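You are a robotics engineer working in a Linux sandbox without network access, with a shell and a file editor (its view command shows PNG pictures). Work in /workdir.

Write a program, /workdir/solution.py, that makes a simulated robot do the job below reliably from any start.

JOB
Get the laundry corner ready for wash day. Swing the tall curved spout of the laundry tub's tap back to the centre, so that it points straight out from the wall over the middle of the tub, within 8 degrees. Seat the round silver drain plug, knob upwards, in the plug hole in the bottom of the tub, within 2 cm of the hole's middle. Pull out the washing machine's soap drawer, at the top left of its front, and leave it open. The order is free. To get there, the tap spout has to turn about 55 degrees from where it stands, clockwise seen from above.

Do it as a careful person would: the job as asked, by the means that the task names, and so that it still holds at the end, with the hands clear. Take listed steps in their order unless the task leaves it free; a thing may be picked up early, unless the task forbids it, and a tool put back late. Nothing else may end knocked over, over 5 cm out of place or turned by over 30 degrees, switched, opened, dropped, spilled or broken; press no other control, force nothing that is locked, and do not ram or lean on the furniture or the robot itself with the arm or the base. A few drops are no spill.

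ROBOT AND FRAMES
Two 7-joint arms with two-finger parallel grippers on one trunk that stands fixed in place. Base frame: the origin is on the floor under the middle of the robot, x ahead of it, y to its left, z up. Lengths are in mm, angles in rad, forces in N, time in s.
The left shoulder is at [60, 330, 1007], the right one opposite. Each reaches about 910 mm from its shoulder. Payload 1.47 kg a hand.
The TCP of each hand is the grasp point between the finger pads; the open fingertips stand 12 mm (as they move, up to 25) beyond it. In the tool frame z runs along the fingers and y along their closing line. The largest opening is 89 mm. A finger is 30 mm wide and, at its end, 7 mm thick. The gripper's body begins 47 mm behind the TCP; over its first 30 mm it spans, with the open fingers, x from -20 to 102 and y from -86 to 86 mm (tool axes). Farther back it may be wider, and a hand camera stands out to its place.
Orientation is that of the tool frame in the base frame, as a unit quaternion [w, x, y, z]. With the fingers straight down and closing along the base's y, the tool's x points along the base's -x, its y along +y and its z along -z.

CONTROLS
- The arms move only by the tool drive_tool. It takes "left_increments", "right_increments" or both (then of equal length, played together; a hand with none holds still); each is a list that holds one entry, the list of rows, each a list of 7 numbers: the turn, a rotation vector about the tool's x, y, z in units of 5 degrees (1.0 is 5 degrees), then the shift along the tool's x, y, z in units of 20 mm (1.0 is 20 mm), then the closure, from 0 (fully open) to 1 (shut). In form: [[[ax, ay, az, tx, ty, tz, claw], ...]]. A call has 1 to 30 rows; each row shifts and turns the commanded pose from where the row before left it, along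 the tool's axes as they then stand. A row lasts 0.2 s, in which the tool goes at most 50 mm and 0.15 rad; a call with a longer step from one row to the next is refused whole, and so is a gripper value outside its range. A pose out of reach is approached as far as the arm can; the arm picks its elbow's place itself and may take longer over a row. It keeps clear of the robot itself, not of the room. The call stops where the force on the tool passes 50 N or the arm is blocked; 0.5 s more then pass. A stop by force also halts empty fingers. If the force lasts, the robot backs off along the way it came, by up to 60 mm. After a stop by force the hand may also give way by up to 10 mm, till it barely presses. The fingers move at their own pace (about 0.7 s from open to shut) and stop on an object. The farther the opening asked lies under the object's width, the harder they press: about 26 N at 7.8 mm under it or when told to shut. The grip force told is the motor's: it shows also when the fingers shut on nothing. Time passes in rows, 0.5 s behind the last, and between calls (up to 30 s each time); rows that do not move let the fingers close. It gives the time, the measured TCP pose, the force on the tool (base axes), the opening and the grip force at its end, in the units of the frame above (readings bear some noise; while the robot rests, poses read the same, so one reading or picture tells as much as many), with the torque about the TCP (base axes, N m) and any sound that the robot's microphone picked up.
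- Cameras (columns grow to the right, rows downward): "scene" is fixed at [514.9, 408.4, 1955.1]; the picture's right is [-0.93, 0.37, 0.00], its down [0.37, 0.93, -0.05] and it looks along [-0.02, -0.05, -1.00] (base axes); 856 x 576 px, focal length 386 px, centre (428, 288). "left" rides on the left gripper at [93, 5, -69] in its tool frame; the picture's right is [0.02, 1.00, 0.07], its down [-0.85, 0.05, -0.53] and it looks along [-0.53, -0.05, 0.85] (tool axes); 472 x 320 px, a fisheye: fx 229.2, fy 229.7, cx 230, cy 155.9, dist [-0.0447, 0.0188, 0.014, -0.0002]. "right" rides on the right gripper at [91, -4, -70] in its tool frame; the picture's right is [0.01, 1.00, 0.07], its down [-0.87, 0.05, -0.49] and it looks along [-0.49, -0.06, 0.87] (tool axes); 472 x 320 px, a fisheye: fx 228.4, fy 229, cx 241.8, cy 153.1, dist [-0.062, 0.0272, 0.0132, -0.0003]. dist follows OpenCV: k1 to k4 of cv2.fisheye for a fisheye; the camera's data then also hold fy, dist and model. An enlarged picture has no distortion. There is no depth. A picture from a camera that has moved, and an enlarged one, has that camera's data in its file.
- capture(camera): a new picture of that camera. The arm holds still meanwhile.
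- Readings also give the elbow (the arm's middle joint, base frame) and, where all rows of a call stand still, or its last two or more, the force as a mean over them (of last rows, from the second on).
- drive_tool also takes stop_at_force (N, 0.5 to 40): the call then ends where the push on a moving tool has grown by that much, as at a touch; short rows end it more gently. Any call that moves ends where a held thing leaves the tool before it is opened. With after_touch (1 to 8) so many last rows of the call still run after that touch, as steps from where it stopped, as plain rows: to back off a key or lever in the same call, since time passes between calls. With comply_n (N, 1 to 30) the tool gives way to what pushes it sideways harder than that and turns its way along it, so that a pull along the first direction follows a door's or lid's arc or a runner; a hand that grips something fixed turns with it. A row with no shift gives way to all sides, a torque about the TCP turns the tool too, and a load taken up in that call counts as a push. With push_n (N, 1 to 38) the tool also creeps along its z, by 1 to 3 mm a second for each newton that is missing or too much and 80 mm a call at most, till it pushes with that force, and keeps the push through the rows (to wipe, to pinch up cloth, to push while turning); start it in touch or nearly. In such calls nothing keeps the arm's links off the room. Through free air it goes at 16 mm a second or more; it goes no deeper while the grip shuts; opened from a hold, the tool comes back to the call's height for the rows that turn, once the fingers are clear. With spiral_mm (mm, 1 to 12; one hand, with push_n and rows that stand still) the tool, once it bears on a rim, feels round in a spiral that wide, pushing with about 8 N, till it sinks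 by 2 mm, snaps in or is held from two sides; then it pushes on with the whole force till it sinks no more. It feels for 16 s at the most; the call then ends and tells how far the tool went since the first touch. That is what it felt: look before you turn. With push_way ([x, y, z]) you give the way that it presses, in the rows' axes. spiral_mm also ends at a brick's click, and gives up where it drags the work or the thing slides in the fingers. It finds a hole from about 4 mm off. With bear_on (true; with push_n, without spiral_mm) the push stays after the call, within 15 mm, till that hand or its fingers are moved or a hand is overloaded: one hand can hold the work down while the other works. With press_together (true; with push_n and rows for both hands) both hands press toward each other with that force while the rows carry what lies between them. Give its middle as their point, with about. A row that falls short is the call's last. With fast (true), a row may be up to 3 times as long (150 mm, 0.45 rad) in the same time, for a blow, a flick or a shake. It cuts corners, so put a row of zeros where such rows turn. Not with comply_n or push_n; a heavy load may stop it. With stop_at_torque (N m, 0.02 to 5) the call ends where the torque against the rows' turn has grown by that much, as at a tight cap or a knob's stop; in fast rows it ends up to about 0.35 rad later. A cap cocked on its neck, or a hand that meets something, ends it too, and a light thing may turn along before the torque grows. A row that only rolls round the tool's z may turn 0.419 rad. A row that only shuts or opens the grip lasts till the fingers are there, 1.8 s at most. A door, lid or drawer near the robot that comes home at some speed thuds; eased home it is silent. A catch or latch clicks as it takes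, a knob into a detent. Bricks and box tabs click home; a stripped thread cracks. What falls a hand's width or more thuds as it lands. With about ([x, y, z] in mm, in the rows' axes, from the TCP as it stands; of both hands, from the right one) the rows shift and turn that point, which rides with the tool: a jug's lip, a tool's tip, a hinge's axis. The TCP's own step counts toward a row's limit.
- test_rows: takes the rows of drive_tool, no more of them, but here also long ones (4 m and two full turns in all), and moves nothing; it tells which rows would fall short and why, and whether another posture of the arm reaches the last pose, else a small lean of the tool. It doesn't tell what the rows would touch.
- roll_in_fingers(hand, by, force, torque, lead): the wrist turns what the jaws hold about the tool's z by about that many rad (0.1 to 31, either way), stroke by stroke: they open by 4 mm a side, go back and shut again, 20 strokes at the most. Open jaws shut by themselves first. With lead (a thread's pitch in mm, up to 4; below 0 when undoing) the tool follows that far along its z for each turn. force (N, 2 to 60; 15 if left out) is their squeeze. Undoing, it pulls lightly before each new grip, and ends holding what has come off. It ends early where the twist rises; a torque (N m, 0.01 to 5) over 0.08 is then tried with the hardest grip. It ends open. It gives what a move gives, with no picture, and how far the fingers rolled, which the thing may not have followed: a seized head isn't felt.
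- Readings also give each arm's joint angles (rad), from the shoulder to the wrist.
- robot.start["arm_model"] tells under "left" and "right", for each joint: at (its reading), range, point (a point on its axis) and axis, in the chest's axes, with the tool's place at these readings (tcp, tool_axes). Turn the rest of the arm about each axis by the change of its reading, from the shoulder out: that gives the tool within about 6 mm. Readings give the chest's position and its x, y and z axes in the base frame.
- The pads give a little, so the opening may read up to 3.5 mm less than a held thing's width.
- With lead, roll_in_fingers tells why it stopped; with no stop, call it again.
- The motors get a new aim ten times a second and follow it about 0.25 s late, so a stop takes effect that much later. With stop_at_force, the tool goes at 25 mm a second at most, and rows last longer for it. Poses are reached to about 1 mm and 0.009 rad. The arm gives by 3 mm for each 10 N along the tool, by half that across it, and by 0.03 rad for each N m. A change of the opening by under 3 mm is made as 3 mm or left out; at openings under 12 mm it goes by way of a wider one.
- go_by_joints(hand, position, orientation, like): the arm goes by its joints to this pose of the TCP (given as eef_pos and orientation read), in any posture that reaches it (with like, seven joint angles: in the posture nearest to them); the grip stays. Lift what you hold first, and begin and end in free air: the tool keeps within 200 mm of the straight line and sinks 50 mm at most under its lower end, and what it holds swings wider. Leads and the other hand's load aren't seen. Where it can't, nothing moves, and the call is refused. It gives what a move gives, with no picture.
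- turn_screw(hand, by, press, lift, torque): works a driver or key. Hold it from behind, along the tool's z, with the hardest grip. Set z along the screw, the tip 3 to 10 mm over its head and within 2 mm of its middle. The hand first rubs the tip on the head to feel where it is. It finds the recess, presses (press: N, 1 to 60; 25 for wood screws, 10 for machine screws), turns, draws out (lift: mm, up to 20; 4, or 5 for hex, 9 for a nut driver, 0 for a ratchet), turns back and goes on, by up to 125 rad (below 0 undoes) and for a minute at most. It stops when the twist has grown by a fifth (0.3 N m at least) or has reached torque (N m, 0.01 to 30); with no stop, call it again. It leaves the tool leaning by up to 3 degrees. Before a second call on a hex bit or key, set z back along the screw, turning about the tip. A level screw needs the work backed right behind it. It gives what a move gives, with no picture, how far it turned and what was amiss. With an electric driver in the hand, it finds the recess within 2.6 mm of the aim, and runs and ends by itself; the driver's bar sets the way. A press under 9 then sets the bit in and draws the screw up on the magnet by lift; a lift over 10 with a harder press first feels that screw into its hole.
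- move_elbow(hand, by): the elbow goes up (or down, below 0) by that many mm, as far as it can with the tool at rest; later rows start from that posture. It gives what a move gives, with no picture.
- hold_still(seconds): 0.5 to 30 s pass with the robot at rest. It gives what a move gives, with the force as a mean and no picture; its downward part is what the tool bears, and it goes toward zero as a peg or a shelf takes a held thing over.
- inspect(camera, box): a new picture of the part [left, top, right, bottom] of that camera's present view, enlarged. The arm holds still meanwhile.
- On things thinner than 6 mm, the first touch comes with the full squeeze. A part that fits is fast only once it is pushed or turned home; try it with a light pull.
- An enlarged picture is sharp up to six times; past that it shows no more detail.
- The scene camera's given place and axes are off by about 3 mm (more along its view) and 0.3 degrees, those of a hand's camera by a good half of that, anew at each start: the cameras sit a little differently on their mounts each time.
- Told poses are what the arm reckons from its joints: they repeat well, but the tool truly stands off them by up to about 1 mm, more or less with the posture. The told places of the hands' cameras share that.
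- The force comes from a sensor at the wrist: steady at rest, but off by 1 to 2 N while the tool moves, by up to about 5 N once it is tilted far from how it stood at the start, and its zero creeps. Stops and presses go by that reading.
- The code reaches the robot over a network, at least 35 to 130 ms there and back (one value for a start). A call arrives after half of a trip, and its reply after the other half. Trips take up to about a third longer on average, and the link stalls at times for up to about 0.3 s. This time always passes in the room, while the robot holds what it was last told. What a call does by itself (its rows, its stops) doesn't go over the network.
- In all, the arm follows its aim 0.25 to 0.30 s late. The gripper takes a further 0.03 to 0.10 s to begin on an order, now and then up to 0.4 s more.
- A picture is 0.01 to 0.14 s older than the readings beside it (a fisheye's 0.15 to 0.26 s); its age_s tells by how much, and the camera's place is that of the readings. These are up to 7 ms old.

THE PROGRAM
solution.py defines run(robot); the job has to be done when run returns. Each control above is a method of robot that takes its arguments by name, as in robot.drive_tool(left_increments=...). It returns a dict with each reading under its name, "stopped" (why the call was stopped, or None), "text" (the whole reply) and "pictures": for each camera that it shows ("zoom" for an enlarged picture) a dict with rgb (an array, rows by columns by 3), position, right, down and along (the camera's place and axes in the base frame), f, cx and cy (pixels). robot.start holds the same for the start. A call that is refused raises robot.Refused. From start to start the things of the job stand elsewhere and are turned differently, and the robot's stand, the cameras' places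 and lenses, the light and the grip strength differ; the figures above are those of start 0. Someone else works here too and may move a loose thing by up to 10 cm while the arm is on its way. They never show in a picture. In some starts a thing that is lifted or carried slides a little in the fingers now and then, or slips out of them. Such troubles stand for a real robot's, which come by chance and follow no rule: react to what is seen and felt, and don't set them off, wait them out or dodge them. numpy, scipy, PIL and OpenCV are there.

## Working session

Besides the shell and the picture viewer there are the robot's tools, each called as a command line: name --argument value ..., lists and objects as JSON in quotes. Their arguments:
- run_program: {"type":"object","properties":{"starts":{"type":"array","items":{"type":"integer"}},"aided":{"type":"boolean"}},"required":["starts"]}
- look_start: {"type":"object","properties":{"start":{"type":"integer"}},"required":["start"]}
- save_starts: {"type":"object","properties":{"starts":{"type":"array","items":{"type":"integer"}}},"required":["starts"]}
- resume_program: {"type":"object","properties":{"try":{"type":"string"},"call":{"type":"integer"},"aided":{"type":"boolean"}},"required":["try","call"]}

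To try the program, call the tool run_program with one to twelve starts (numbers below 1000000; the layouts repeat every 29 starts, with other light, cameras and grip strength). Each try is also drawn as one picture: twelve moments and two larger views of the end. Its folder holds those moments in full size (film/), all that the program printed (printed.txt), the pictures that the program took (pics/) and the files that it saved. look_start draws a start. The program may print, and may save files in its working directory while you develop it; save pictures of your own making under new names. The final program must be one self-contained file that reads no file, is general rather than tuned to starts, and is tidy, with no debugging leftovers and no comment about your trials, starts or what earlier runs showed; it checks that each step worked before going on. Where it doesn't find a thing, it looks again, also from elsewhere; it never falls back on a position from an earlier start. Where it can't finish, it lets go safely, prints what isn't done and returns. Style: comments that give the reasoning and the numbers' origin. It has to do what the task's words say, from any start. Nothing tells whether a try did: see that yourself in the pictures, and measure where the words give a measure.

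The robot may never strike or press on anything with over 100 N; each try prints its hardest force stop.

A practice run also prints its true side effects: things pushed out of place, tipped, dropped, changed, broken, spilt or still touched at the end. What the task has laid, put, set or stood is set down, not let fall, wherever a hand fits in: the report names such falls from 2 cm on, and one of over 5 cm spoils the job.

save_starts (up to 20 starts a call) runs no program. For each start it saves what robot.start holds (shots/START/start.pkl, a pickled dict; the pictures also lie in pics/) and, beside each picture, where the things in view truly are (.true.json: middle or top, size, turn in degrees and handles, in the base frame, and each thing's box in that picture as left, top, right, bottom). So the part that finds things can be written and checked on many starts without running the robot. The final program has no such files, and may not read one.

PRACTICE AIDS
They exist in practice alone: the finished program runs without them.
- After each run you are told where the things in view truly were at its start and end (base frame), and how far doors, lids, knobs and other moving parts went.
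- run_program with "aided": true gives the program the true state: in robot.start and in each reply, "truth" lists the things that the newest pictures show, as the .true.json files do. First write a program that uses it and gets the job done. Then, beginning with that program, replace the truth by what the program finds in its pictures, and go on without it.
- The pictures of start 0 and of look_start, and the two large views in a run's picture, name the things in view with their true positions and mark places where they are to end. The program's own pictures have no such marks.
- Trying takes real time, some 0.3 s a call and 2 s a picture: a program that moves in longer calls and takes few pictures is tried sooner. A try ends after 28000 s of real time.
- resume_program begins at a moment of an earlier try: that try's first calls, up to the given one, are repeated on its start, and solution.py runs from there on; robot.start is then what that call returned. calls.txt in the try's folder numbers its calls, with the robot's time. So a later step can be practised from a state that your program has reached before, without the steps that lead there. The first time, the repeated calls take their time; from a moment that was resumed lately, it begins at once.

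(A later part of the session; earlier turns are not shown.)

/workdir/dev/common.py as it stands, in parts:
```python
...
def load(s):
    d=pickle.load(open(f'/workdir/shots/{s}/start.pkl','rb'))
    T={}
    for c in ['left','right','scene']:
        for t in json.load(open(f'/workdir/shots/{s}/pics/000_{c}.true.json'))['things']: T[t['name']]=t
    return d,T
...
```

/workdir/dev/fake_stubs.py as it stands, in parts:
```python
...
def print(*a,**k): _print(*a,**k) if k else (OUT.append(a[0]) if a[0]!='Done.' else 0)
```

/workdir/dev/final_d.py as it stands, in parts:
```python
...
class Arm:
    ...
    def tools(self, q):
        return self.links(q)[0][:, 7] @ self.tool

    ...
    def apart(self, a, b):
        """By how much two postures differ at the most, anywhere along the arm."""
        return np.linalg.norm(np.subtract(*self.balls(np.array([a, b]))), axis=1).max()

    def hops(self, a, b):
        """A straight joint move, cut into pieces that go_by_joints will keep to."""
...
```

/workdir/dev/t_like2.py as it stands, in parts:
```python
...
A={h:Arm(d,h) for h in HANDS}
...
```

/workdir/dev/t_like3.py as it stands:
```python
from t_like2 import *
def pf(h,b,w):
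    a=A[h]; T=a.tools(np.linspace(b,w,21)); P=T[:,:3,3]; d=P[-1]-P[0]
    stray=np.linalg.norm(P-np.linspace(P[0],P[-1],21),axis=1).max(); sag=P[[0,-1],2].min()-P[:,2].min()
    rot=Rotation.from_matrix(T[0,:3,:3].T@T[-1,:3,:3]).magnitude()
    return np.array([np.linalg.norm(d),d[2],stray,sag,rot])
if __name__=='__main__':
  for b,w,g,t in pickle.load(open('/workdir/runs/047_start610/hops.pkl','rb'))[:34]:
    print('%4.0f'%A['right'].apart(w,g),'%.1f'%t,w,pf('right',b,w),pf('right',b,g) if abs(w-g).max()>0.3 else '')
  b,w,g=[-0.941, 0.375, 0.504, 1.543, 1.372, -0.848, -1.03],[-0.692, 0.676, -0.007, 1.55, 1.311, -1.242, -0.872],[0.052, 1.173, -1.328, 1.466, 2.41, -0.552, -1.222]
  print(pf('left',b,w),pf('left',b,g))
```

```bash
cd /workdir && cp dev/final_d.py solution.py && cd dev && cat > t_like4.py <<'EOF'
from t_like3 import *
a=A['right']
def jac(a,q):
    links,points,axes=a.links(q); tools=links[:,7]@a.tool
    return np.dstack([np.cross(axes,tools[:,None,:3,3]-points)/250,axes])
def smin(a,b,w): return np.linalg.svd(jac(a,np.linspace(b,w,9)),compute_uv=False)[:,-1]
H=[]
for f in sorted(glob.glob('/workdir/runs/049*/hops.pkl')): H+=pickle.load(open(f,'rb'))
if __name__=='__main__':
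  dev=np.array([a.apart(w,g) for b,w,g,t in H]); size=np.array([abs(w-b).max() for b,w,g,t in H]); T=np.array([t for *_,t in H])
  print(len(H),np.percentile(dev,[50,90,99,99.5]),np.percentile(size,[5,25,50,75,95]),np.percentile(T,[5,50,95,99,100]))
  for i in np.argsort(-dev)[:16]:
    b,w,g,t=H[i]; print('%.0f %.1fs'%(dev[i],t),'size %.2f'%size[i],pf('right',b,w),'smin',smin(a,b,w)[::4],'\n    ',b,w,g)
  print('slow but near')
  for i in np.argsort(-(T-size)*(dev<40))[:5]:
    b,w,g,t=H[i]; print('%.0f %.1fs'%(dev[i],t),'size %.2f'%size[i],pf('right',b,w))
  print(smin(a,np.array([-0.41,1.11,0.44,1.84,-1.19,-0.62,1.44]),np.array([-0.36,1.47,0.53,1.75,-1.18,-1.1,1.32])))
EOF
OMP_NUM_THREADS=1 python3 t_like4.py
```

```text
2800 [ 2.65  6.78 20.05 28.03] [0.14 0.28 0.46 0.69 1.19] [1.  1.6 2.7 3.1 5.8]
331 0.0s size 1.58 [144.38 -46.95  56.46   0.     1.22] smin [0.3  0.33 0.28] 
     [-1.45 -0.07 -0.56  1.42 -2.05  0.64  0.49] [-1.37  0.69 -0.85  1.09 -2.32  1.42  2.07] [-1.45 -0.07 -0.56  1.42 -2.05  0.64  0.49]
225 5.8s size 0.77 [80.02  6.37 40.45  0.    1.54] smin [0.02 0.17 0.25] 
     [-1.34  0.02 -0.7   1.78  0.68 -0.24  0.97] [-1.32  0.23 -1.12  1.99 -0.09 -0.98  0.47] [-0.78 -0.67 -1.17  1.91 -3.05  0.61  2.5 ]
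193 4.6s size 0.84 [111.38  64.54  21.39   0.     0.65] smin [0.1  0.1  0.24] 
     [-1.39  0.2  -1.02  1.78  1.14  0.03  0.5 ] [-1.41  0.45 -0.8   1.76  0.89 -0.81  1.13] [-0.82  0.15 -1.46  1.81 -2.28  0.64 -2.23]
187 4.0s size 0.61 [38.99 26.48  8.78  0.    0.49] smin [0.08 0.19 0.3 ] 
     [-0.94  0.13 -0.99  1.96  0.26 -0.26 -0.27] [-0.92  0.38 -1.    2.02  0.45 -0.87 -0.07] [-1.02 -0.07 -0.81  1.95 -2.63  0.68  2.56]
137 3.9s size 2.00 [244.84 -50.91  81.22   0.     1.87] smin [0.03 0.2  0.15] 
     [-1.2   0.03 -0.93  1.94 -1.09 -0.33  0.78] [-1.52  0.91 -0.89  1.19  0.9  -0.08  1.25] [-1.66  0.78 -0.87  1.21 -0.8  -0.1   2.82]
134 3.4s size 1.40 [300.7  170.6   71.54   0.     1.61] smin [0.27 0.26 0.11] 
     [-1.5   0.24 -0.86  1.54  0.4   1.03 -1.47] [-1.63  0.43 -0.92  1.62  0.94 -0.37 -1.05] [-2.85  0.44  0.79  1.41  1.09 -0.77 -1.84]
110 2.4s size 0.91 [219.43 -59.98  45.25  15.91   1.7 ] smin [0.18 0.29 0.34] 
     [-1.32  0.21 -1.26  1.57 -0.1   0.55 -0.7 ] [-1.61  0.94 -1.4   1.55 -1.01  0.92 -0.54] [-1.88  0.57 -0.81  1.52 -1.49  1.28 -0.43]
73 2.0s size 0.56 [159.93  19.35  16.27   0.     0.54] smin [0.16 0.16 0.18] 
     [-0.73 -0.13  0.91  1.24 -0.69  1.33 -0.14] [-0.78 -0.18  1.07  1.45 -0.95  0.76  0.32] [ 0.23 -0.07  0.23  1.43 -1.18  0.9   0.4 ]
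59 2.9s size 0.81 [78.22 44.96 32.62  0.    1.46] smin [0.23 0.17 0.13] 
     [-1.19 -0.08 -0.82  1.58 -0.11  0.69 -0.62] [-0.97 -0.2  -1.18  1.79 -0.84 -0.01 -1.44] [-0.7  -0.4  -1.31  1.71 -1.33  0.16 -1.13]
55 2.4s size 0.71 [180.18 172.05  12.91   0.     0.4 ] smin [0.23 0.29 0.29] 
     [-1.46  1.04 -0.94  1.65 -0.63 -0.21  0.74] [-1.44  0.85 -0.85  1.6   0.08 -0.22  0.22] [-1.43  0.87 -0.98  1.57 -0.47 -0.23  0.8 ]
43 2.9s size 1.06 [ 182.94 -114.85   11.9     0.      0.47] smin [0.05 0.04 0.02] 
     [-1.52  0.07 -0.63  1.8   0.1  -0.27  0.64] [-1.31  0.06 -0.49  1.9   0.87 -0.21 -0.42] [-0.98  0.05 -0.89  1.97  0.44 -0.21  0.01]
33 1.2s size 0.38 [ 266.79 -180.41   14.88    0.      0.46] smin [0.12 0.14 0.16] 
     [-0.89 -0.46 -0.18  1.47  0.92 -0.19 -0.63] [-0.88 -0.41 -0.56  1.79  0.57 -0.22 -0.33] [-0.81 -0.41 -0.55  1.74  0.89 -0.24 -0.67]
31 1.4s size 0.40 [197.38  90.54   9.09   0.     0.36] smin [0.16 0.21 0.26] 
     [-1.32  0.54 -0.56  2.14  0.67 -0.2   0.84] [-1.29  0.6  -0.95  2.11  0.39 -0.21  1.17] [-1.33  0.59 -0.86  2.06  0.73 -0.22  0.83]
30 2.4s size 0.62 [229.05 208.96  13.49   0.     0.85] smin [0.08 0.03 0.02] 
     [-1.19  0.15 -1.03  1.76 -0.34 -0.24 -0.3 ] [-1.27 -0.05 -0.8   1.53  0.28 -0.21 -0.3 ] [-1.3  -0.05 -0.83  1.54 -0.01 -0.21  0.01]
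28 1.3s size 0.39 [224.31 -23.77  10.62   0.     0.36] smin [0.08 0.06 0.05] 
     [-1.48  0.25 -0.74  1.6   0.77 -0.26 -0.23] [-1.47  0.22 -0.36  1.58  0.96 -0.26 -0.48] [-1.37  0.22 -0.51  1.64  0.68 -0.26 -0.18]
25 1.3s size 0.45 [78.31 11.29  4.1   0.    0.33] smin [0.08 0.06 0.07] 
     [-1.31 -0.12 -0.91  2.02  0.56 -0.01 -0.59] [-1.03 -0.14 -0.97  2.06  0.75 -0.26 -1.04] [-1.19 -0.12 -0.87  2.1   0.5  -0.25 -0.78]
slow but near
1 3.5s size 1.22 [297.07 202.06  53.83   0.     1.39]
5 3.0s size 0.80 [ 28.89 -16.95   3.48   0.     0.66]
8 3.2s size 1.08 [386.01 -68.74  32.08   0.     0.73]
8 2.6s size 0.55 [142.28  25.6   23.1    0.     0.55]
3 2.9s size 0.87 [582.33 501.81  76.21   0.     1.28]
[0.16 0.18 0.2  0.22 0.23 0.25 0.27 0.28 0.3 ]
```

```bash
cd /workdir && wc -l src/*.py && cat src/c_arm.py
```

```text
   66 src/a_head.py
  248 src/b_see.py
  190 src/c_arm.py
  282 src/d_body.py
  104 src/e_find.py
  346 src/f_steps.py
 1236 total
# ---------------------------------------------------------------- the arms and the room

# Balls that cover the left arm's silhouette (the right one is its mirror image), with all
# joints at zero: link, x, y, z from the shoulder, radius.
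ARM_BALLS = np.array([
    (0, 0, 0, -225, 63), (0, 0, 0, -150, 50), (1, 0, 0, -85, 48), (1, 0, -75, -70, 50),
    (1, 0, -75, 0, 50), (2, 0, 5, 0, 52), (2, 0, 0, 70, 48), (2, 0, 0, 130, 48),
    (3, 10, -20, 200, 46), (3, 35, -20, 255, 44), (3, 52, 0, 293, 48), (4, 52, 85, 293, 50),
    (4, 15, 90, 335, 44), (4, -22, 85, 378, 48), (4, -25, 20, 378, 48), (4, -25, 0, 385, 46),
    (4, -25, 0, 430, 44), (5, -25, 0, 480, 44), (5, -25, 25, 530, 38), (5, -25, 60, 580, 36),
    (5, -25, 60, 635, 42), (6, -25, 0, 635, 44), (6, -60, -10, 628, 44), (6, -98, 0, 618, 46),
    (6, -101, 0, 670, 42)], float)
# The same for the hand, in the tool frame: flange, body, camera and, last, the fingers.
HAND_BALLS = np.array([
    (0, 0, -165, 40), (0, 0, -130, 38), (0, 28, -92, 28), (0, -28, -92, 28), (0, 55, -60, 24),
    (0, -55, -60, 24), (50, 0, -97, 16), (93, 0, -74, 24),
    (0, 62, -35, 24), (0, -62, -35, 24), (0, 45, 3, 20), (0, -45, 3, 20), (0, 0, 8, 20)], float)
FINGER_BALLS = 5
FINGERTIP, FINGER_HALF = 24, 15     # beyond the TCP when nearly shut; half a finger's width
# The arm picks its own elbow, so its links get more room than the hand, whose place is exact.
ARM_ROOM, HAND_ROOM, TRAVEL_ROOM = 15, 6, 25
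STRETCHED = 0.45    # the elbow's angle is 0.40 at full stretch; below that it bends backwards

WALLS = 25          # the tub's sides lean in by this much towards its floor
ROOM_BOXES = np.array([
    [(-900, WALL_Y, -600), (2000, 900, 2000)],
    [(-900, -2000, -600), (SIDE_WALL_X, 900, 2000)],
    [(1110, -2000, -600), (2000, 900, 2000)],                       # counter and shelves
    [(450, -20, 1055), (2000, 900, 2000)],                          # wall cabinet
    [(SIDE_WALL_X, -740, 730), (-335, -410, 1000)],                 # fuse box
    [(SIDE_WALL_X, -370, -600), (-360, -325, 950)],                 # broom
    [(810, 230, 300), (930, WALL_Y, 580)],                          # the machine's water valve
    [(-95, 240, RIM_Z), (95, WALL_Y, 450)],                         # hot and cold taps
    [(TOP_LEFT, TOP_FRONT, -600), (TOP_RIGHT, TOP_BACK, TOP_Z)],
    [(470, -330, -400), (980, TOP_FRONT, 115)],                     # its door
    [(670, -305, 195), (740, TOP_FRONT, 260)],                      # its dial
    [(-TUB_HALF, TUB_FRONT, -600), (TUB_HALF, WALL_Y, 0)],          # the tub's floor and sides
    [(-TUB_HALF, TUB_FRONT, 0), (WALLS - TUB_HALF, WALL_Y, RIM_Z)],
    [(TUB_HALF - WALLS, TUB_FRONT, 0), (TUB_HALF, WALL_Y, RIM_Z)],
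    [(-TUB_HALF, TUB_FRONT, 0), (TUB_HALF, TUB_FRONT + WALLS, RIM_Z / 2)],
    [(-TUB_HALF, TUB_FRONT, 0), (TUB_HALF, TUB_FRONT + WALLS / 2, RIM_Z)],
    [(-TUB_HALF, TUB_BACK - WALLS, 0), (TUB_HALF, WALL_Y, RIM_Z)]], float)
TRUNK_BOXES = np.array([[(-130, -465, 700), (165, 465, 740)],       # base frame: plate, column
                        [(-110, -110, 0), (110, 110, 700)],
                        [(-125, -25, 740), (-75, 25, 2000)]], float)    # and mast


def box_distance(points, boxes):
    nearest = np.inf
    for low, high in boxes:
        gap = np.maximum(np.maximum(low - points, points - high), 0)
        nearest = np.minimum(nearest, np.einsum("...i,...i", gap, gap))
    return np.sqrt(nearest)


def ball_distance(points, balls):
    flat = (cdist(points.reshape(-1, 3), balls[:, :3]) - balls[:, 3]).min(axis=1, initial=np.inf)
    return flat.reshape(points.shape[:-1])


def pose(position, z, x):
    """A tool pose as a 4 x 4 matrix, from where the fingers point (z) and the camera's side (x)."""
    z = unit(z)
    x = unit(x - z * (x @ z))
    matrix = np.eye(4)
    matrix[:3] = np.c_[x, np.cross(z, x), z, position]
    return matrix


def shifted(tool, by):
    result = tool.copy()
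    result[:3, 3] += by
    return result


def backed(tool, distance):
    return shifted(tool, -distance * tool[:3, 2])


def turned(tool, about, degrees):
    """The pose turned round the upright through a point."""
    result = tool.copy()
    result[:3] = turn(Z, degrees) @ shifted(tool, -about)[:3]
    return shifted(result, about)


def between(a, b, count):
    """Evenly spaced poses after a, up to b."""
    twist = Rotation.from_matrix(a[:3, :3].T @ b[:3, :3]).as_rotvec()
    shares = np.arange(1, count + 1)[:, None] / count
    poses = np.tile(a, (count, 1, 1))
    poses[:, :3, :3] = a[:3, :3] @ Rotation.from_rotvec(shares * twist).as_matrix()
    poses[:, :3, 3] += shares * (b - a)[:3, 3]
    return list(poses)


def finely(poses, step, angle):
    """The way through these poses, without the first, in steps of at most so many mm and rad."""
    way = []
    for a, b in zip(poses, poses[1:]):
        twist = Rotation.from_matrix(a[:3, :3].T @ b[:3, :3]).magnitude()
        way += between(a, b, int(max(np.linalg.norm((b - a)[:3, 3]) / step, twist / angle)) + 1)
    return way


class Arm:
    """One arm's kinematics in the base frame, for many postures (rows of joint angles) at once."""

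    def __init__(self, start, hand):
        model, chest = start["arm_model"][hand], np.array(start["chest position"])
        self.low, self.high = np.array(model["range"]).T
        self.low[3] = STRETCHED
        self.points, self.axes = np.array(model["point"]) + chest, unit(np.array(model["axis"]))
        x, _, z = np.array(model["tool_axes"])
        self.tool = pose(np.array(model["tcp"]) + chest, z, x)
        # Turning every joint back by its reading gives the arm with all joints at zero.
        links, points, axes = self.links(-np.array([model["at"]]))
        self.points, self.axes, self.tool = points[0], axes[0], links[0, 7] @ self.tool
        self.shoulder = self.points[0]
        mirror = [1, 1 if hand == "left" else -1, 1]
        self.centres = np.vstack([self.shoulder + ARM_BALLS[:, 1:4] * mirror,
                                  HAND_BALLS[:, :3] @ self.tool[:3, :3].T + self.tool[:3, 3]])
        self.owners = np.r_[ARM_BALLS[:, 0], np.full(len(HAND_BALLS), 7)].astype(int)
        self.radii = np.r_[ARM_BALLS[:, 4], HAND_BALLS[:, 3]]

    def links(self, q):
        """How each link has moved from zero, and each joint's point and axis."""
        links = np.tile(np.eye(4), (len(q), 8, 1, 1))
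        for i, (point, axis) in enumerate(zip(self.points, self.axes)):
            cross, angle = np.cross(np.eye(3), axis), q[:, i, None, None]
            change = np.sin(angle) * cross + (1 - np.cos(angle)) * (cross @ cross)
            links[:, i + 1, :3, :3] += change
            links[:, i + 1, :3, 3] -= change @ point
            links[:, i + 1] = links[:, i] @ links[:, i + 1]
        turns = links[:, :7, :3, :3]
        return (links, np.einsum("njab,jb->nja", turns, self.points) + links[:, :7, :3, 3],
                np.einsum("njab,jb->nja", turns, self.axes))

    def tools(self, q):
        return self.links(q)[0][:, 7] @ self.tool

    def balls(self, q):
        links = self.links(q)[0][:, self.owners]
        return np.einsum("njab,jb->nja", links[..., :3, :3], self.centres) + links[..., :3, 3]

    def elbow_up(self, q):
        """1 with the elbow above the line from shoulder to wrist, 0 beside it, -1 under it."""
        points = self.links(q)[1] - self.shoulder
        return (unit(np.cross(points[:, 3], points[:, 5])) * unit(np.cross(Z, points[:, 5]))).sum(1)

    def apart(self, a, b):
        """By how much two postures differ at the most, anywhere along the arm."""
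        return np.linalg.norm(np.subtract(*self.balls(np.array([a, b]))), axis=1).max()

    def hops(self, a, b):
        """A straight joint move, cut into pieces that go_by_joints will keep to."""
        tools = self.tools(np.linspace(a, b, 15))
        places = tools[:, :3, 3]
        stray = np.linalg.norm(places - np.linspace(places[0], places[-1], 15), axis=1).max()
        sag = places[[0, -1], 2].min() - places[:, 2].min()
        # It allows 200 and 50 mm for these two. It may also settle for the posture that is
        # nearest to the present one, so that must not be far from the one asked.
        nearest = self.reach(a[None], tools[-1:], 20)[0][0]
        if abs(b - a).max() < 0.2 or stray < 150 and sag < 35 and self.apart(nearest, b) < 60:
            return [b]
        return self.hops(a, (a + b) / 2) + self.hops((a + b) / 2, b)

    def reach(self, q, goals, rounds):
        """Postures near q with the tool at the goals (damped least squares); which got there."""
        lever = 250     # mm that weigh as much as a radian: about the hand's length
        for remaining in range(rounds, -1, -1):
            links, points, axes = self.links(q)
            tools = links[:, 7] @ self.tool
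            twist = goals[:, :3, :3] @ tools[:, :3, :3].transpose(0, 2, 1)
            sine = (twist - twist.transpose(0, 2, 1))[:, [2, 0, 1], [1, 2, 0]]
            angle = np.arctan2(np.linalg.norm(sine, axis=1), np.einsum("nii->n", twist) - 1)
            error = np.hstack([(goals - tools)[:, :3, 3] / lever, unit(sine) * angle[:, None]])
            if not remaining:
                return q, np.linalg.norm(error, axis=1) < 1 / lever
            rates = np.dstack([np.cross(axes, tools[:, None, :3, 3] - points) / lever, axes])
            square = rates.transpose(0, 2, 1) @ rates + 1e-3 * np.eye(6)
            step = (rates @ np.linalg.solve(square, error[..., None]))[..., 0]
            step /= np.maximum(1, 2 * abs(step).max(axis=1, keepdims=True))
            q = np.clip(q + step, self.low, self.high)


class Trouble(Exception):
    """A step can't go on as planned."""
```

```bash
cd /workdir && cat src/d_body.py
```

```text
def other(hand):
    return "right" if hand == "left" else "left"


class Body:
    """The robot with its newest readings, moved and looking in the corner frame."""

    def __init__(self, robot):
        self.robot, self.readings = robot, dict(robot.start)
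        self.arms = {hand: Arm(robot.start, hand) for hand in HANDS}
        self.frame = self.scene_frame = Frame(0, 0, 0, 0)
        self.closure = dict.fromkeys(HANDS, 0.0)
        self.rest = {hand: self.joints(hand) for hand in HANDS}
        self.first_tool = {hand: self.tool(hand) for hand in HANDS}
        self.commanded = dict(self.first_tool)      # base frame; rows count from these poses
        self.first_view = {camera: View(picture, self.frame)
                           for camera, picture in robot.start["pictures"].items()}
        self.random = np.random.default_rng(0)
        # What can change in the room, kept up to date by the steps.
        self.spout, self.drawer, self.loose = 0.0, 0.0, np.zeros((0, 4))

    def joints(self, hand):
        return np.array(self.readings[hand + "_joint angles"], float)

    def width(self, hand):
        return self.readings[hand + "_width"]

    def shoulder(self, hand):
        return self.frame.from_base(self.arms[hand].shoulder)

    def tool(self, hand):
        quaternion = np.roll(self.readings[hand + "_orientation"], -1)      # scipy puts w last
        x, _, z = Rotation.from_quat(quaternion).as_matrix().T
        return np.linalg.inv(self.frame.matrix) @ pose(self.readings[hand + "_eef_pos"], z, x)

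    # ---- planning

    def spare_room(self, hand, q, at_work=False):
        """For each posture, how much more room the arm has than it needs.

        At work the fingers may touch things, and the other arm will be in its resting posture.
        """
        arm, idle = self.arms[hand], other(hand)
        idle_q = self.rest[idle] if at_work else self.joints(idle)
        used = slice(2, -FINGER_BALLS if at_work else None)     # the first two balls never move
        everything = arm.balls(q)
        centres, radii, owners = everything[:, used], arm.radii[used], arm.owners[used]
        here = self.frame.from_base(centres)
        drawer = [[(PANEL_X[0], PANEL_Y - self.drawer, PANEL_Z[0]),
                   (PANEL_X[1], PANEL_Y, PANEL_Z[1])]]
        spout = spout_axis(self.spout)[::2]
        other_arm = self.frame.from_base(self.arms[idle].balls(idle_q[None])[0])
        balls = np.vstack([self.loose, np.c_[spout, np.full(len(spout), TUBE_R + 3)],
                           np.c_[other_arm, arm.radii + ARM_ROOM]])
        room = np.minimum(box_distance(here, np.vstack([ROOM_BOXES, drawer])),
                          ball_distance(here, balls))
        # The robot swerves near its own parts, so they get a wider berth.
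        room = np.minimum(room, box_distance(centres, TRUNK_BOXES) - 10)
        inner, outer = arm.owners <= 2, owners >= 5
        gaps = np.linalg.norm(centres[:, outer, None] - everything[:, None, inner], axis=3)
        room[:, outer] = np.minimum(room[:, outer], (gaps - arm.radii[inner]).min(axis=2) - 10)
        return (room - radii - np.where(owners == 7, HAND_ROOM, ARM_ROOM)).min(axis=1)

    def rehearse(self, hand, q, ways):
        """Follow each way from its posture: a merit for each, -inf where that can't be done."""
        arm, goals = self.arms[hand], self.frame.matrix @ ways
        alive, worst = np.arange(len(q)), np.full((len(q), 4), np.inf)
        for k in range(ways.shape[1]):
            after, there = arm.reach(q, goals[alive, k], 6)
            room = self.spare_room(hand, after, at_work=True)
            play = np.minimum(after - arm.low, arm.high - after)
            play[:, 3] += 0.1       # STRETCHED is no stop
            play, jump = play.min(axis=1), abs(after - q).max(axis=1)
            elbow = arm.elbow_up(after)     # go_by_joints shuns postures with the elbow down
            worst[alive] = np.minimum(worst[alive], np.c_[room, play, elbow, -jump])
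            good = there & (room > 0) & (play > 0.08) & (elbow > 0.1) & (jump < 0.8)
            q, alive = after[good], alive[good]
            if not len(alive):
                break
        # Room counts up to 35 mm, play in the joints up to 0.5 rad and the elbow's rise up to
        # 30 degrees; fast joints count against.
        merit = np.full(len(ways), -np.inf)
        merit[alive] = np.minimum(worst[alive], [35, 0.5, 0.5, 0]) @ [1, 40, 30, 20]
        return merit

    def options(self, hand, ways, costs=0, seeds=8):
        """The ways (equally long lists of poses) that the arm can follow, best first.

        Each is given as (index of the way, posture to begin it in, merit).
        """
        arm, now, ways = self.arms[hand], self.joints(hand), np.array(ways)
        costs = np.broadcast_to(costs, len(ways))
        index = np.repeat(np.arange(len(ways)), seeds)
        first = self.frame.matrix @ ways[index, 0]
        # Seeds: the present posture, and elbow-up ones that face the goal, with any wrist.
        q = self.random.uniform([-0.8, 0, -1.2, 0.8, -2.5, -1, -2.5],
                                [0.8, 1.2, 1.2, 2.2, 2.5, 2, 2.5], (len(index), 7))
        q[1::2, 2::2] *= 0.2
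        q[:, 0] += np.radians(bearing((first[:, :3, 3] - arm.shoulder).T)) * arm.axes[0, 2]
        q[::seeds] = now
        q, there = arm.reach(q, first, 45)
        q, index = q[there], index[there]
        if not len(q):
            return []
        merit = self.rehearse(hand, q, ways[index]) - costs[index]
        merit -= 3 * np.linalg.norm((q - now) * [1, 1, 1, 1, 1, 1, 0.5], axis=1)
        return [(index[i], q[i], merit[i]) for i in np.argsort(-merit) if np.isfinite(merit[i])]

    def route(self, hand, goal):
        """Postures with free straight joint moves between them, from here to the goal, or None."""
        arm, ends = self.arms[hand], np.array([self.joints(hand), goal])
        at_ends = self.spare_room(hand, ends) - 3

        def free(a, b, margin):
            # Travel keeps a margin more room than work does, but for the last of the way to it.
            q = np.linspace(a, b, int(abs(b - a).max() / 0.04) + 2)
            wanted = np.minimum(margin, (at_ends + 1.6 * margin * cdist(q, ends)).min(axis=1))
            return (self.spare_room(hand, q) >= wanted).all()

        def straightened(stops):
            for _ in range(150):
                i = self.random.integers(1, len(stops) - 1)
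                before, stop, after = stops[i - 1:i + 2]
                nearer = stop + ((before + after) / 2 - stop) * self.random.random(7) ** 3
                if len(stops) > 3 and free(before, after, TRAVEL_ROOM):
                    del stops[i]
                elif all(free(nearer, end, TRAVEL_ROOM + 10) for end in (before, after)):
                    stops[i] = nearer
            return stops[1:]

        if free(*ends, TRAVEL_ROOM):
            return [goal]
        # Two trees grow from the ends towards ever wilder postures until they see each other.
        # If that takes long the place is tight, and short steps and a smaller margin are tried.
        trees = [[[ends[0]]], [[ends[1]]]]
        for count in range(2000):
            mine, theirs = trees[count % 2], trees[1 - count % 2]
            margin = TRAVEL_ROOM * min(1, 500 / (count + 1))
            aim = ends[0] + self.random.random(7) * (ends[1] - ends[0])
            aim = np.clip(self.random.normal(aim, count % 500 / 500), arm.low + 0.1, arm.high - 0.1)
            branch = min(mine, key=lambda b: np.linalg.norm(b[-1] - aim))
            if count > 250:
                aim = branch[-1] + self.random.random() * (aim - branch[-1])
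            if free(branch[-1], aim, margin):
                mine.append(branch + [aim])
                facing = min(theirs, key=lambda b: np.linalg.norm(b[-1] - aim))
                if free(aim, facing[-1], margin):
                    return straightened((mine[-1] + facing[::-1])[::-1 if count % 2 else 1])
        return None

    # ---- moving

    def _note(self, hand, reply, way):
        """Take in the reply to a move along a way, and keep track of the commanded pose."""
        self.readings.update(reply)
        measured, self.commanded[hand] = self.frame.matrix @ self.tool(hand), way[-1]
        if "on the row's line" in reply["text"]:
            self.commanded[hand] = min(finely(way, 0.3, 0.01),
                                       key=lambda p: np.linalg.norm((p - measured)[:3, 3]))
        elif reply["stopped"] or "now the measured" in reply["text"]:
            self.commanded[hand] = measured
        return reply["stopped"]

    def _hop(self, hand, goal):
        """One call of go_by_joints; tells whether the arm came close to the posture asked."""
        tool = self.arms[hand].tools(goal[None])[0]
        quaternion = np.roll(Rotation.from_matrix(tool[:3, :3]).as_quat(), 1)
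        try:
            reply = self.robot.go_by_joints(hand=hand, position=tool[:3, 3].tolist(),
                                            orientation=quaternion.tolist(), like=goal.tolist())
        except self.robot.Refused:
            return False
        if self._note(hand, reply, [self.commanded[hand], tool]):
            raise Trouble(f"the {hand} arm was stopped on its way ({reply['stopped']})")
        return self.is_at(hand, goal)

    def is_at(self, hand, q):
        return self.arms[hand].apart(self.joints(hand), q) < ARM_ROOM

    def travel(self, hand, goal):
        """Go to a posture through free air, planning anew if the arm strays; True once there."""
        for _ in range(12):
            stops = None if self.is_at(hand, goal) else self.route(hand, goal)
            if stops is None:
                break
            legs = zip([self.joints(hand), *stops], stops)
            if all(self._hop(hand, q) for a, b in legs for q in self.arms[hand].hops(a, b)):
                break
        return self.is_at(hand, goal)

    def park(self, hand):
        if not self.travel(hand, self.rest[hand]):
            self.rest[hand] = self.joints(hand)     # so that the other arm plans round it
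            raise Trouble(f"the {hand} arm finds no clear way to its rest")

    def choose_rest(self, hand):
        """Take a folded posture, as far round to the arm's own side as there is room."""
        ahead, outwards = self.frame.axes.T @ X, 1 if hand == "left" else -1
        styles = list(itertools.product(range(0, 76, 15), range(-135, 136, 45)))
        ways = [[pose(self.shoulder(hand) + 320 * turn(Z, outwards * side) @ ahead + 200 * Z, -Z,
                      turn(Z, outwards * side + roll) @ ahead)] for side, roll in styles]
        for _, q, _ in self.options(hand, ways, [-side / 3 for side, _ in styles], 3)[:6]:
            if self.travel(hand, q):
                break
        self.rest[hand] = self.joints(hand)

    def begin(self, hand, options):
        """Go to the beginning of the best option that can be got to, and tell its way's index."""
        self.park(other(hand))
        for index, q, _ in options[:6]:
            if self.travel(hand, q):
                return index
        raise Trouble(f"the {hand} arm finds no clear way there")

    def follow(self, hand, poses, step=30, **feel):
        """Drive the tool through the poses, step mm a row; gives why it was stopped, or None."""
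        way = finely([self.commanded[hand], *(self.frame.matrix @ poses)], step,
                     min(0.14, step / 200))
        for part in (way[i:i + 30] for i in range(0, len(way), 30)):
            rows = []
            for a, b in zip([self.commanded[hand], *part], part):
                change = np.linalg.inv(a) @ b
                twist = Rotation.from_matrix(change[:3, :3]).as_rotvec(degrees=True)
                rows.append(np.r_[twist / 5, change[:3, 3] / 20, self.closure[hand]].tolist())
            reply = self.robot.drive_tool(**{hand + "_increments": [rows]}, **feel)
            if self._note(hand, reply, [self.commanded[hand], *part]):
                return reply["stopped"]
            if np.linalg.norm(reply[hand + "_eef_pos"] - part[-1][:3, 3]) > 25:
                return "it fell short"
        return None

    def move(self, hand, poses, step=30):
        """Like follow, for ways on which nothing should be met."""
        stopped = self.follow(hand, poses, step)
        if stopped:
            raise Trouble(f"the {hand} hand was stopped ({stopped})")

    def touch(self, hand, goal):
        """Creep towards the goal until something is felt: 4 N, twice the sensor's error."""
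        return self.follow(hand, [goal], 2.5, stop_at_force=4)

    def grip(self, hand, opening):
        """Set the jaws' opening (0 to squeeze) and tell the width that they come to."""
        self.closure[hand] = max(0.0, 1 - opening / WIDE)
        rows = [[0] * 6 + [self.closure[hand]]] * 3     # the fingers may begin 0.5 s late
        reply = self.robot.drive_tool(**{hand + "_increments": [rows]})
        self._note(hand, reply, [self.commanded[hand]])
        return self.width(hand)

    # ---- looking

    def look(self, camera, points):
        """An enlarged picture of the part of a camera's view that holds these points."""
        points, view = self.frame.to_base(points), self.first_view[camera]
        if camera in HANDS:     # take the points along with the hand to where its first view was
            back = self.first_tool[camera] @ np.linalg.inv(self.frame.matrix @ self.tool(camera))
            points = points @ back[:3, :3].T + back[:3, 3]
        pixels, size = view.pixels(points), np.array(view.rgb.shape[1::-1])
        half = np.minimum(np.maximum(1.05 * np.ptp(pixels, axis=0), size[1] / 6), size) / 2
        middle = np.clip((pixels.min(axis=0) + pixels.max(axis=0)) / 2, half, size - half)
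        box = np.r_[middle - half, middle + half].round().astype(int).tolist()
        # The scene camera's own error drops out in the frame that was fitted to its picture.
        return View(self.robot.inspect(camera=camera, box=box)["pictures"]["zoom"],
                    self.frame if camera in HANDS else self.scene_frame)

    def aim(self, hand, target, eye):
        """Bring the hand's camera to the eye, facing the target; False if it can't get there."""
        camera = (np.linalg.inv(self.first_tool[hand]) @ np.r_[self.first_view[hand].eye, 1])[:3]
        sight = pose(camera, turn(Y, -15) @ Z, X)   # this line of sight passes clear of the fingers
        ways = [[pose(eye, target - eye, turn(Z, roll) @ X) @ np.linalg.inv(sight)]
                for roll in range(15, 360, 30)]
        self.park(other(hand))
        roomy = [q for _, q, _ in self.options(hand, ways) if self.spare_room(hand, q[None]) > 10]
        return any(self.travel(hand, q) for q in roomy[:3])

    def views(self, points, stations):
        """Pictures of the points from one station (camera, eye) after another, on demand."""
        for camera, eye in stations:
            if camera == "scene" or self.aim(camera, points.mean(axis=0), np.array(eye, float)):
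                yield self.look(camera, points)
```

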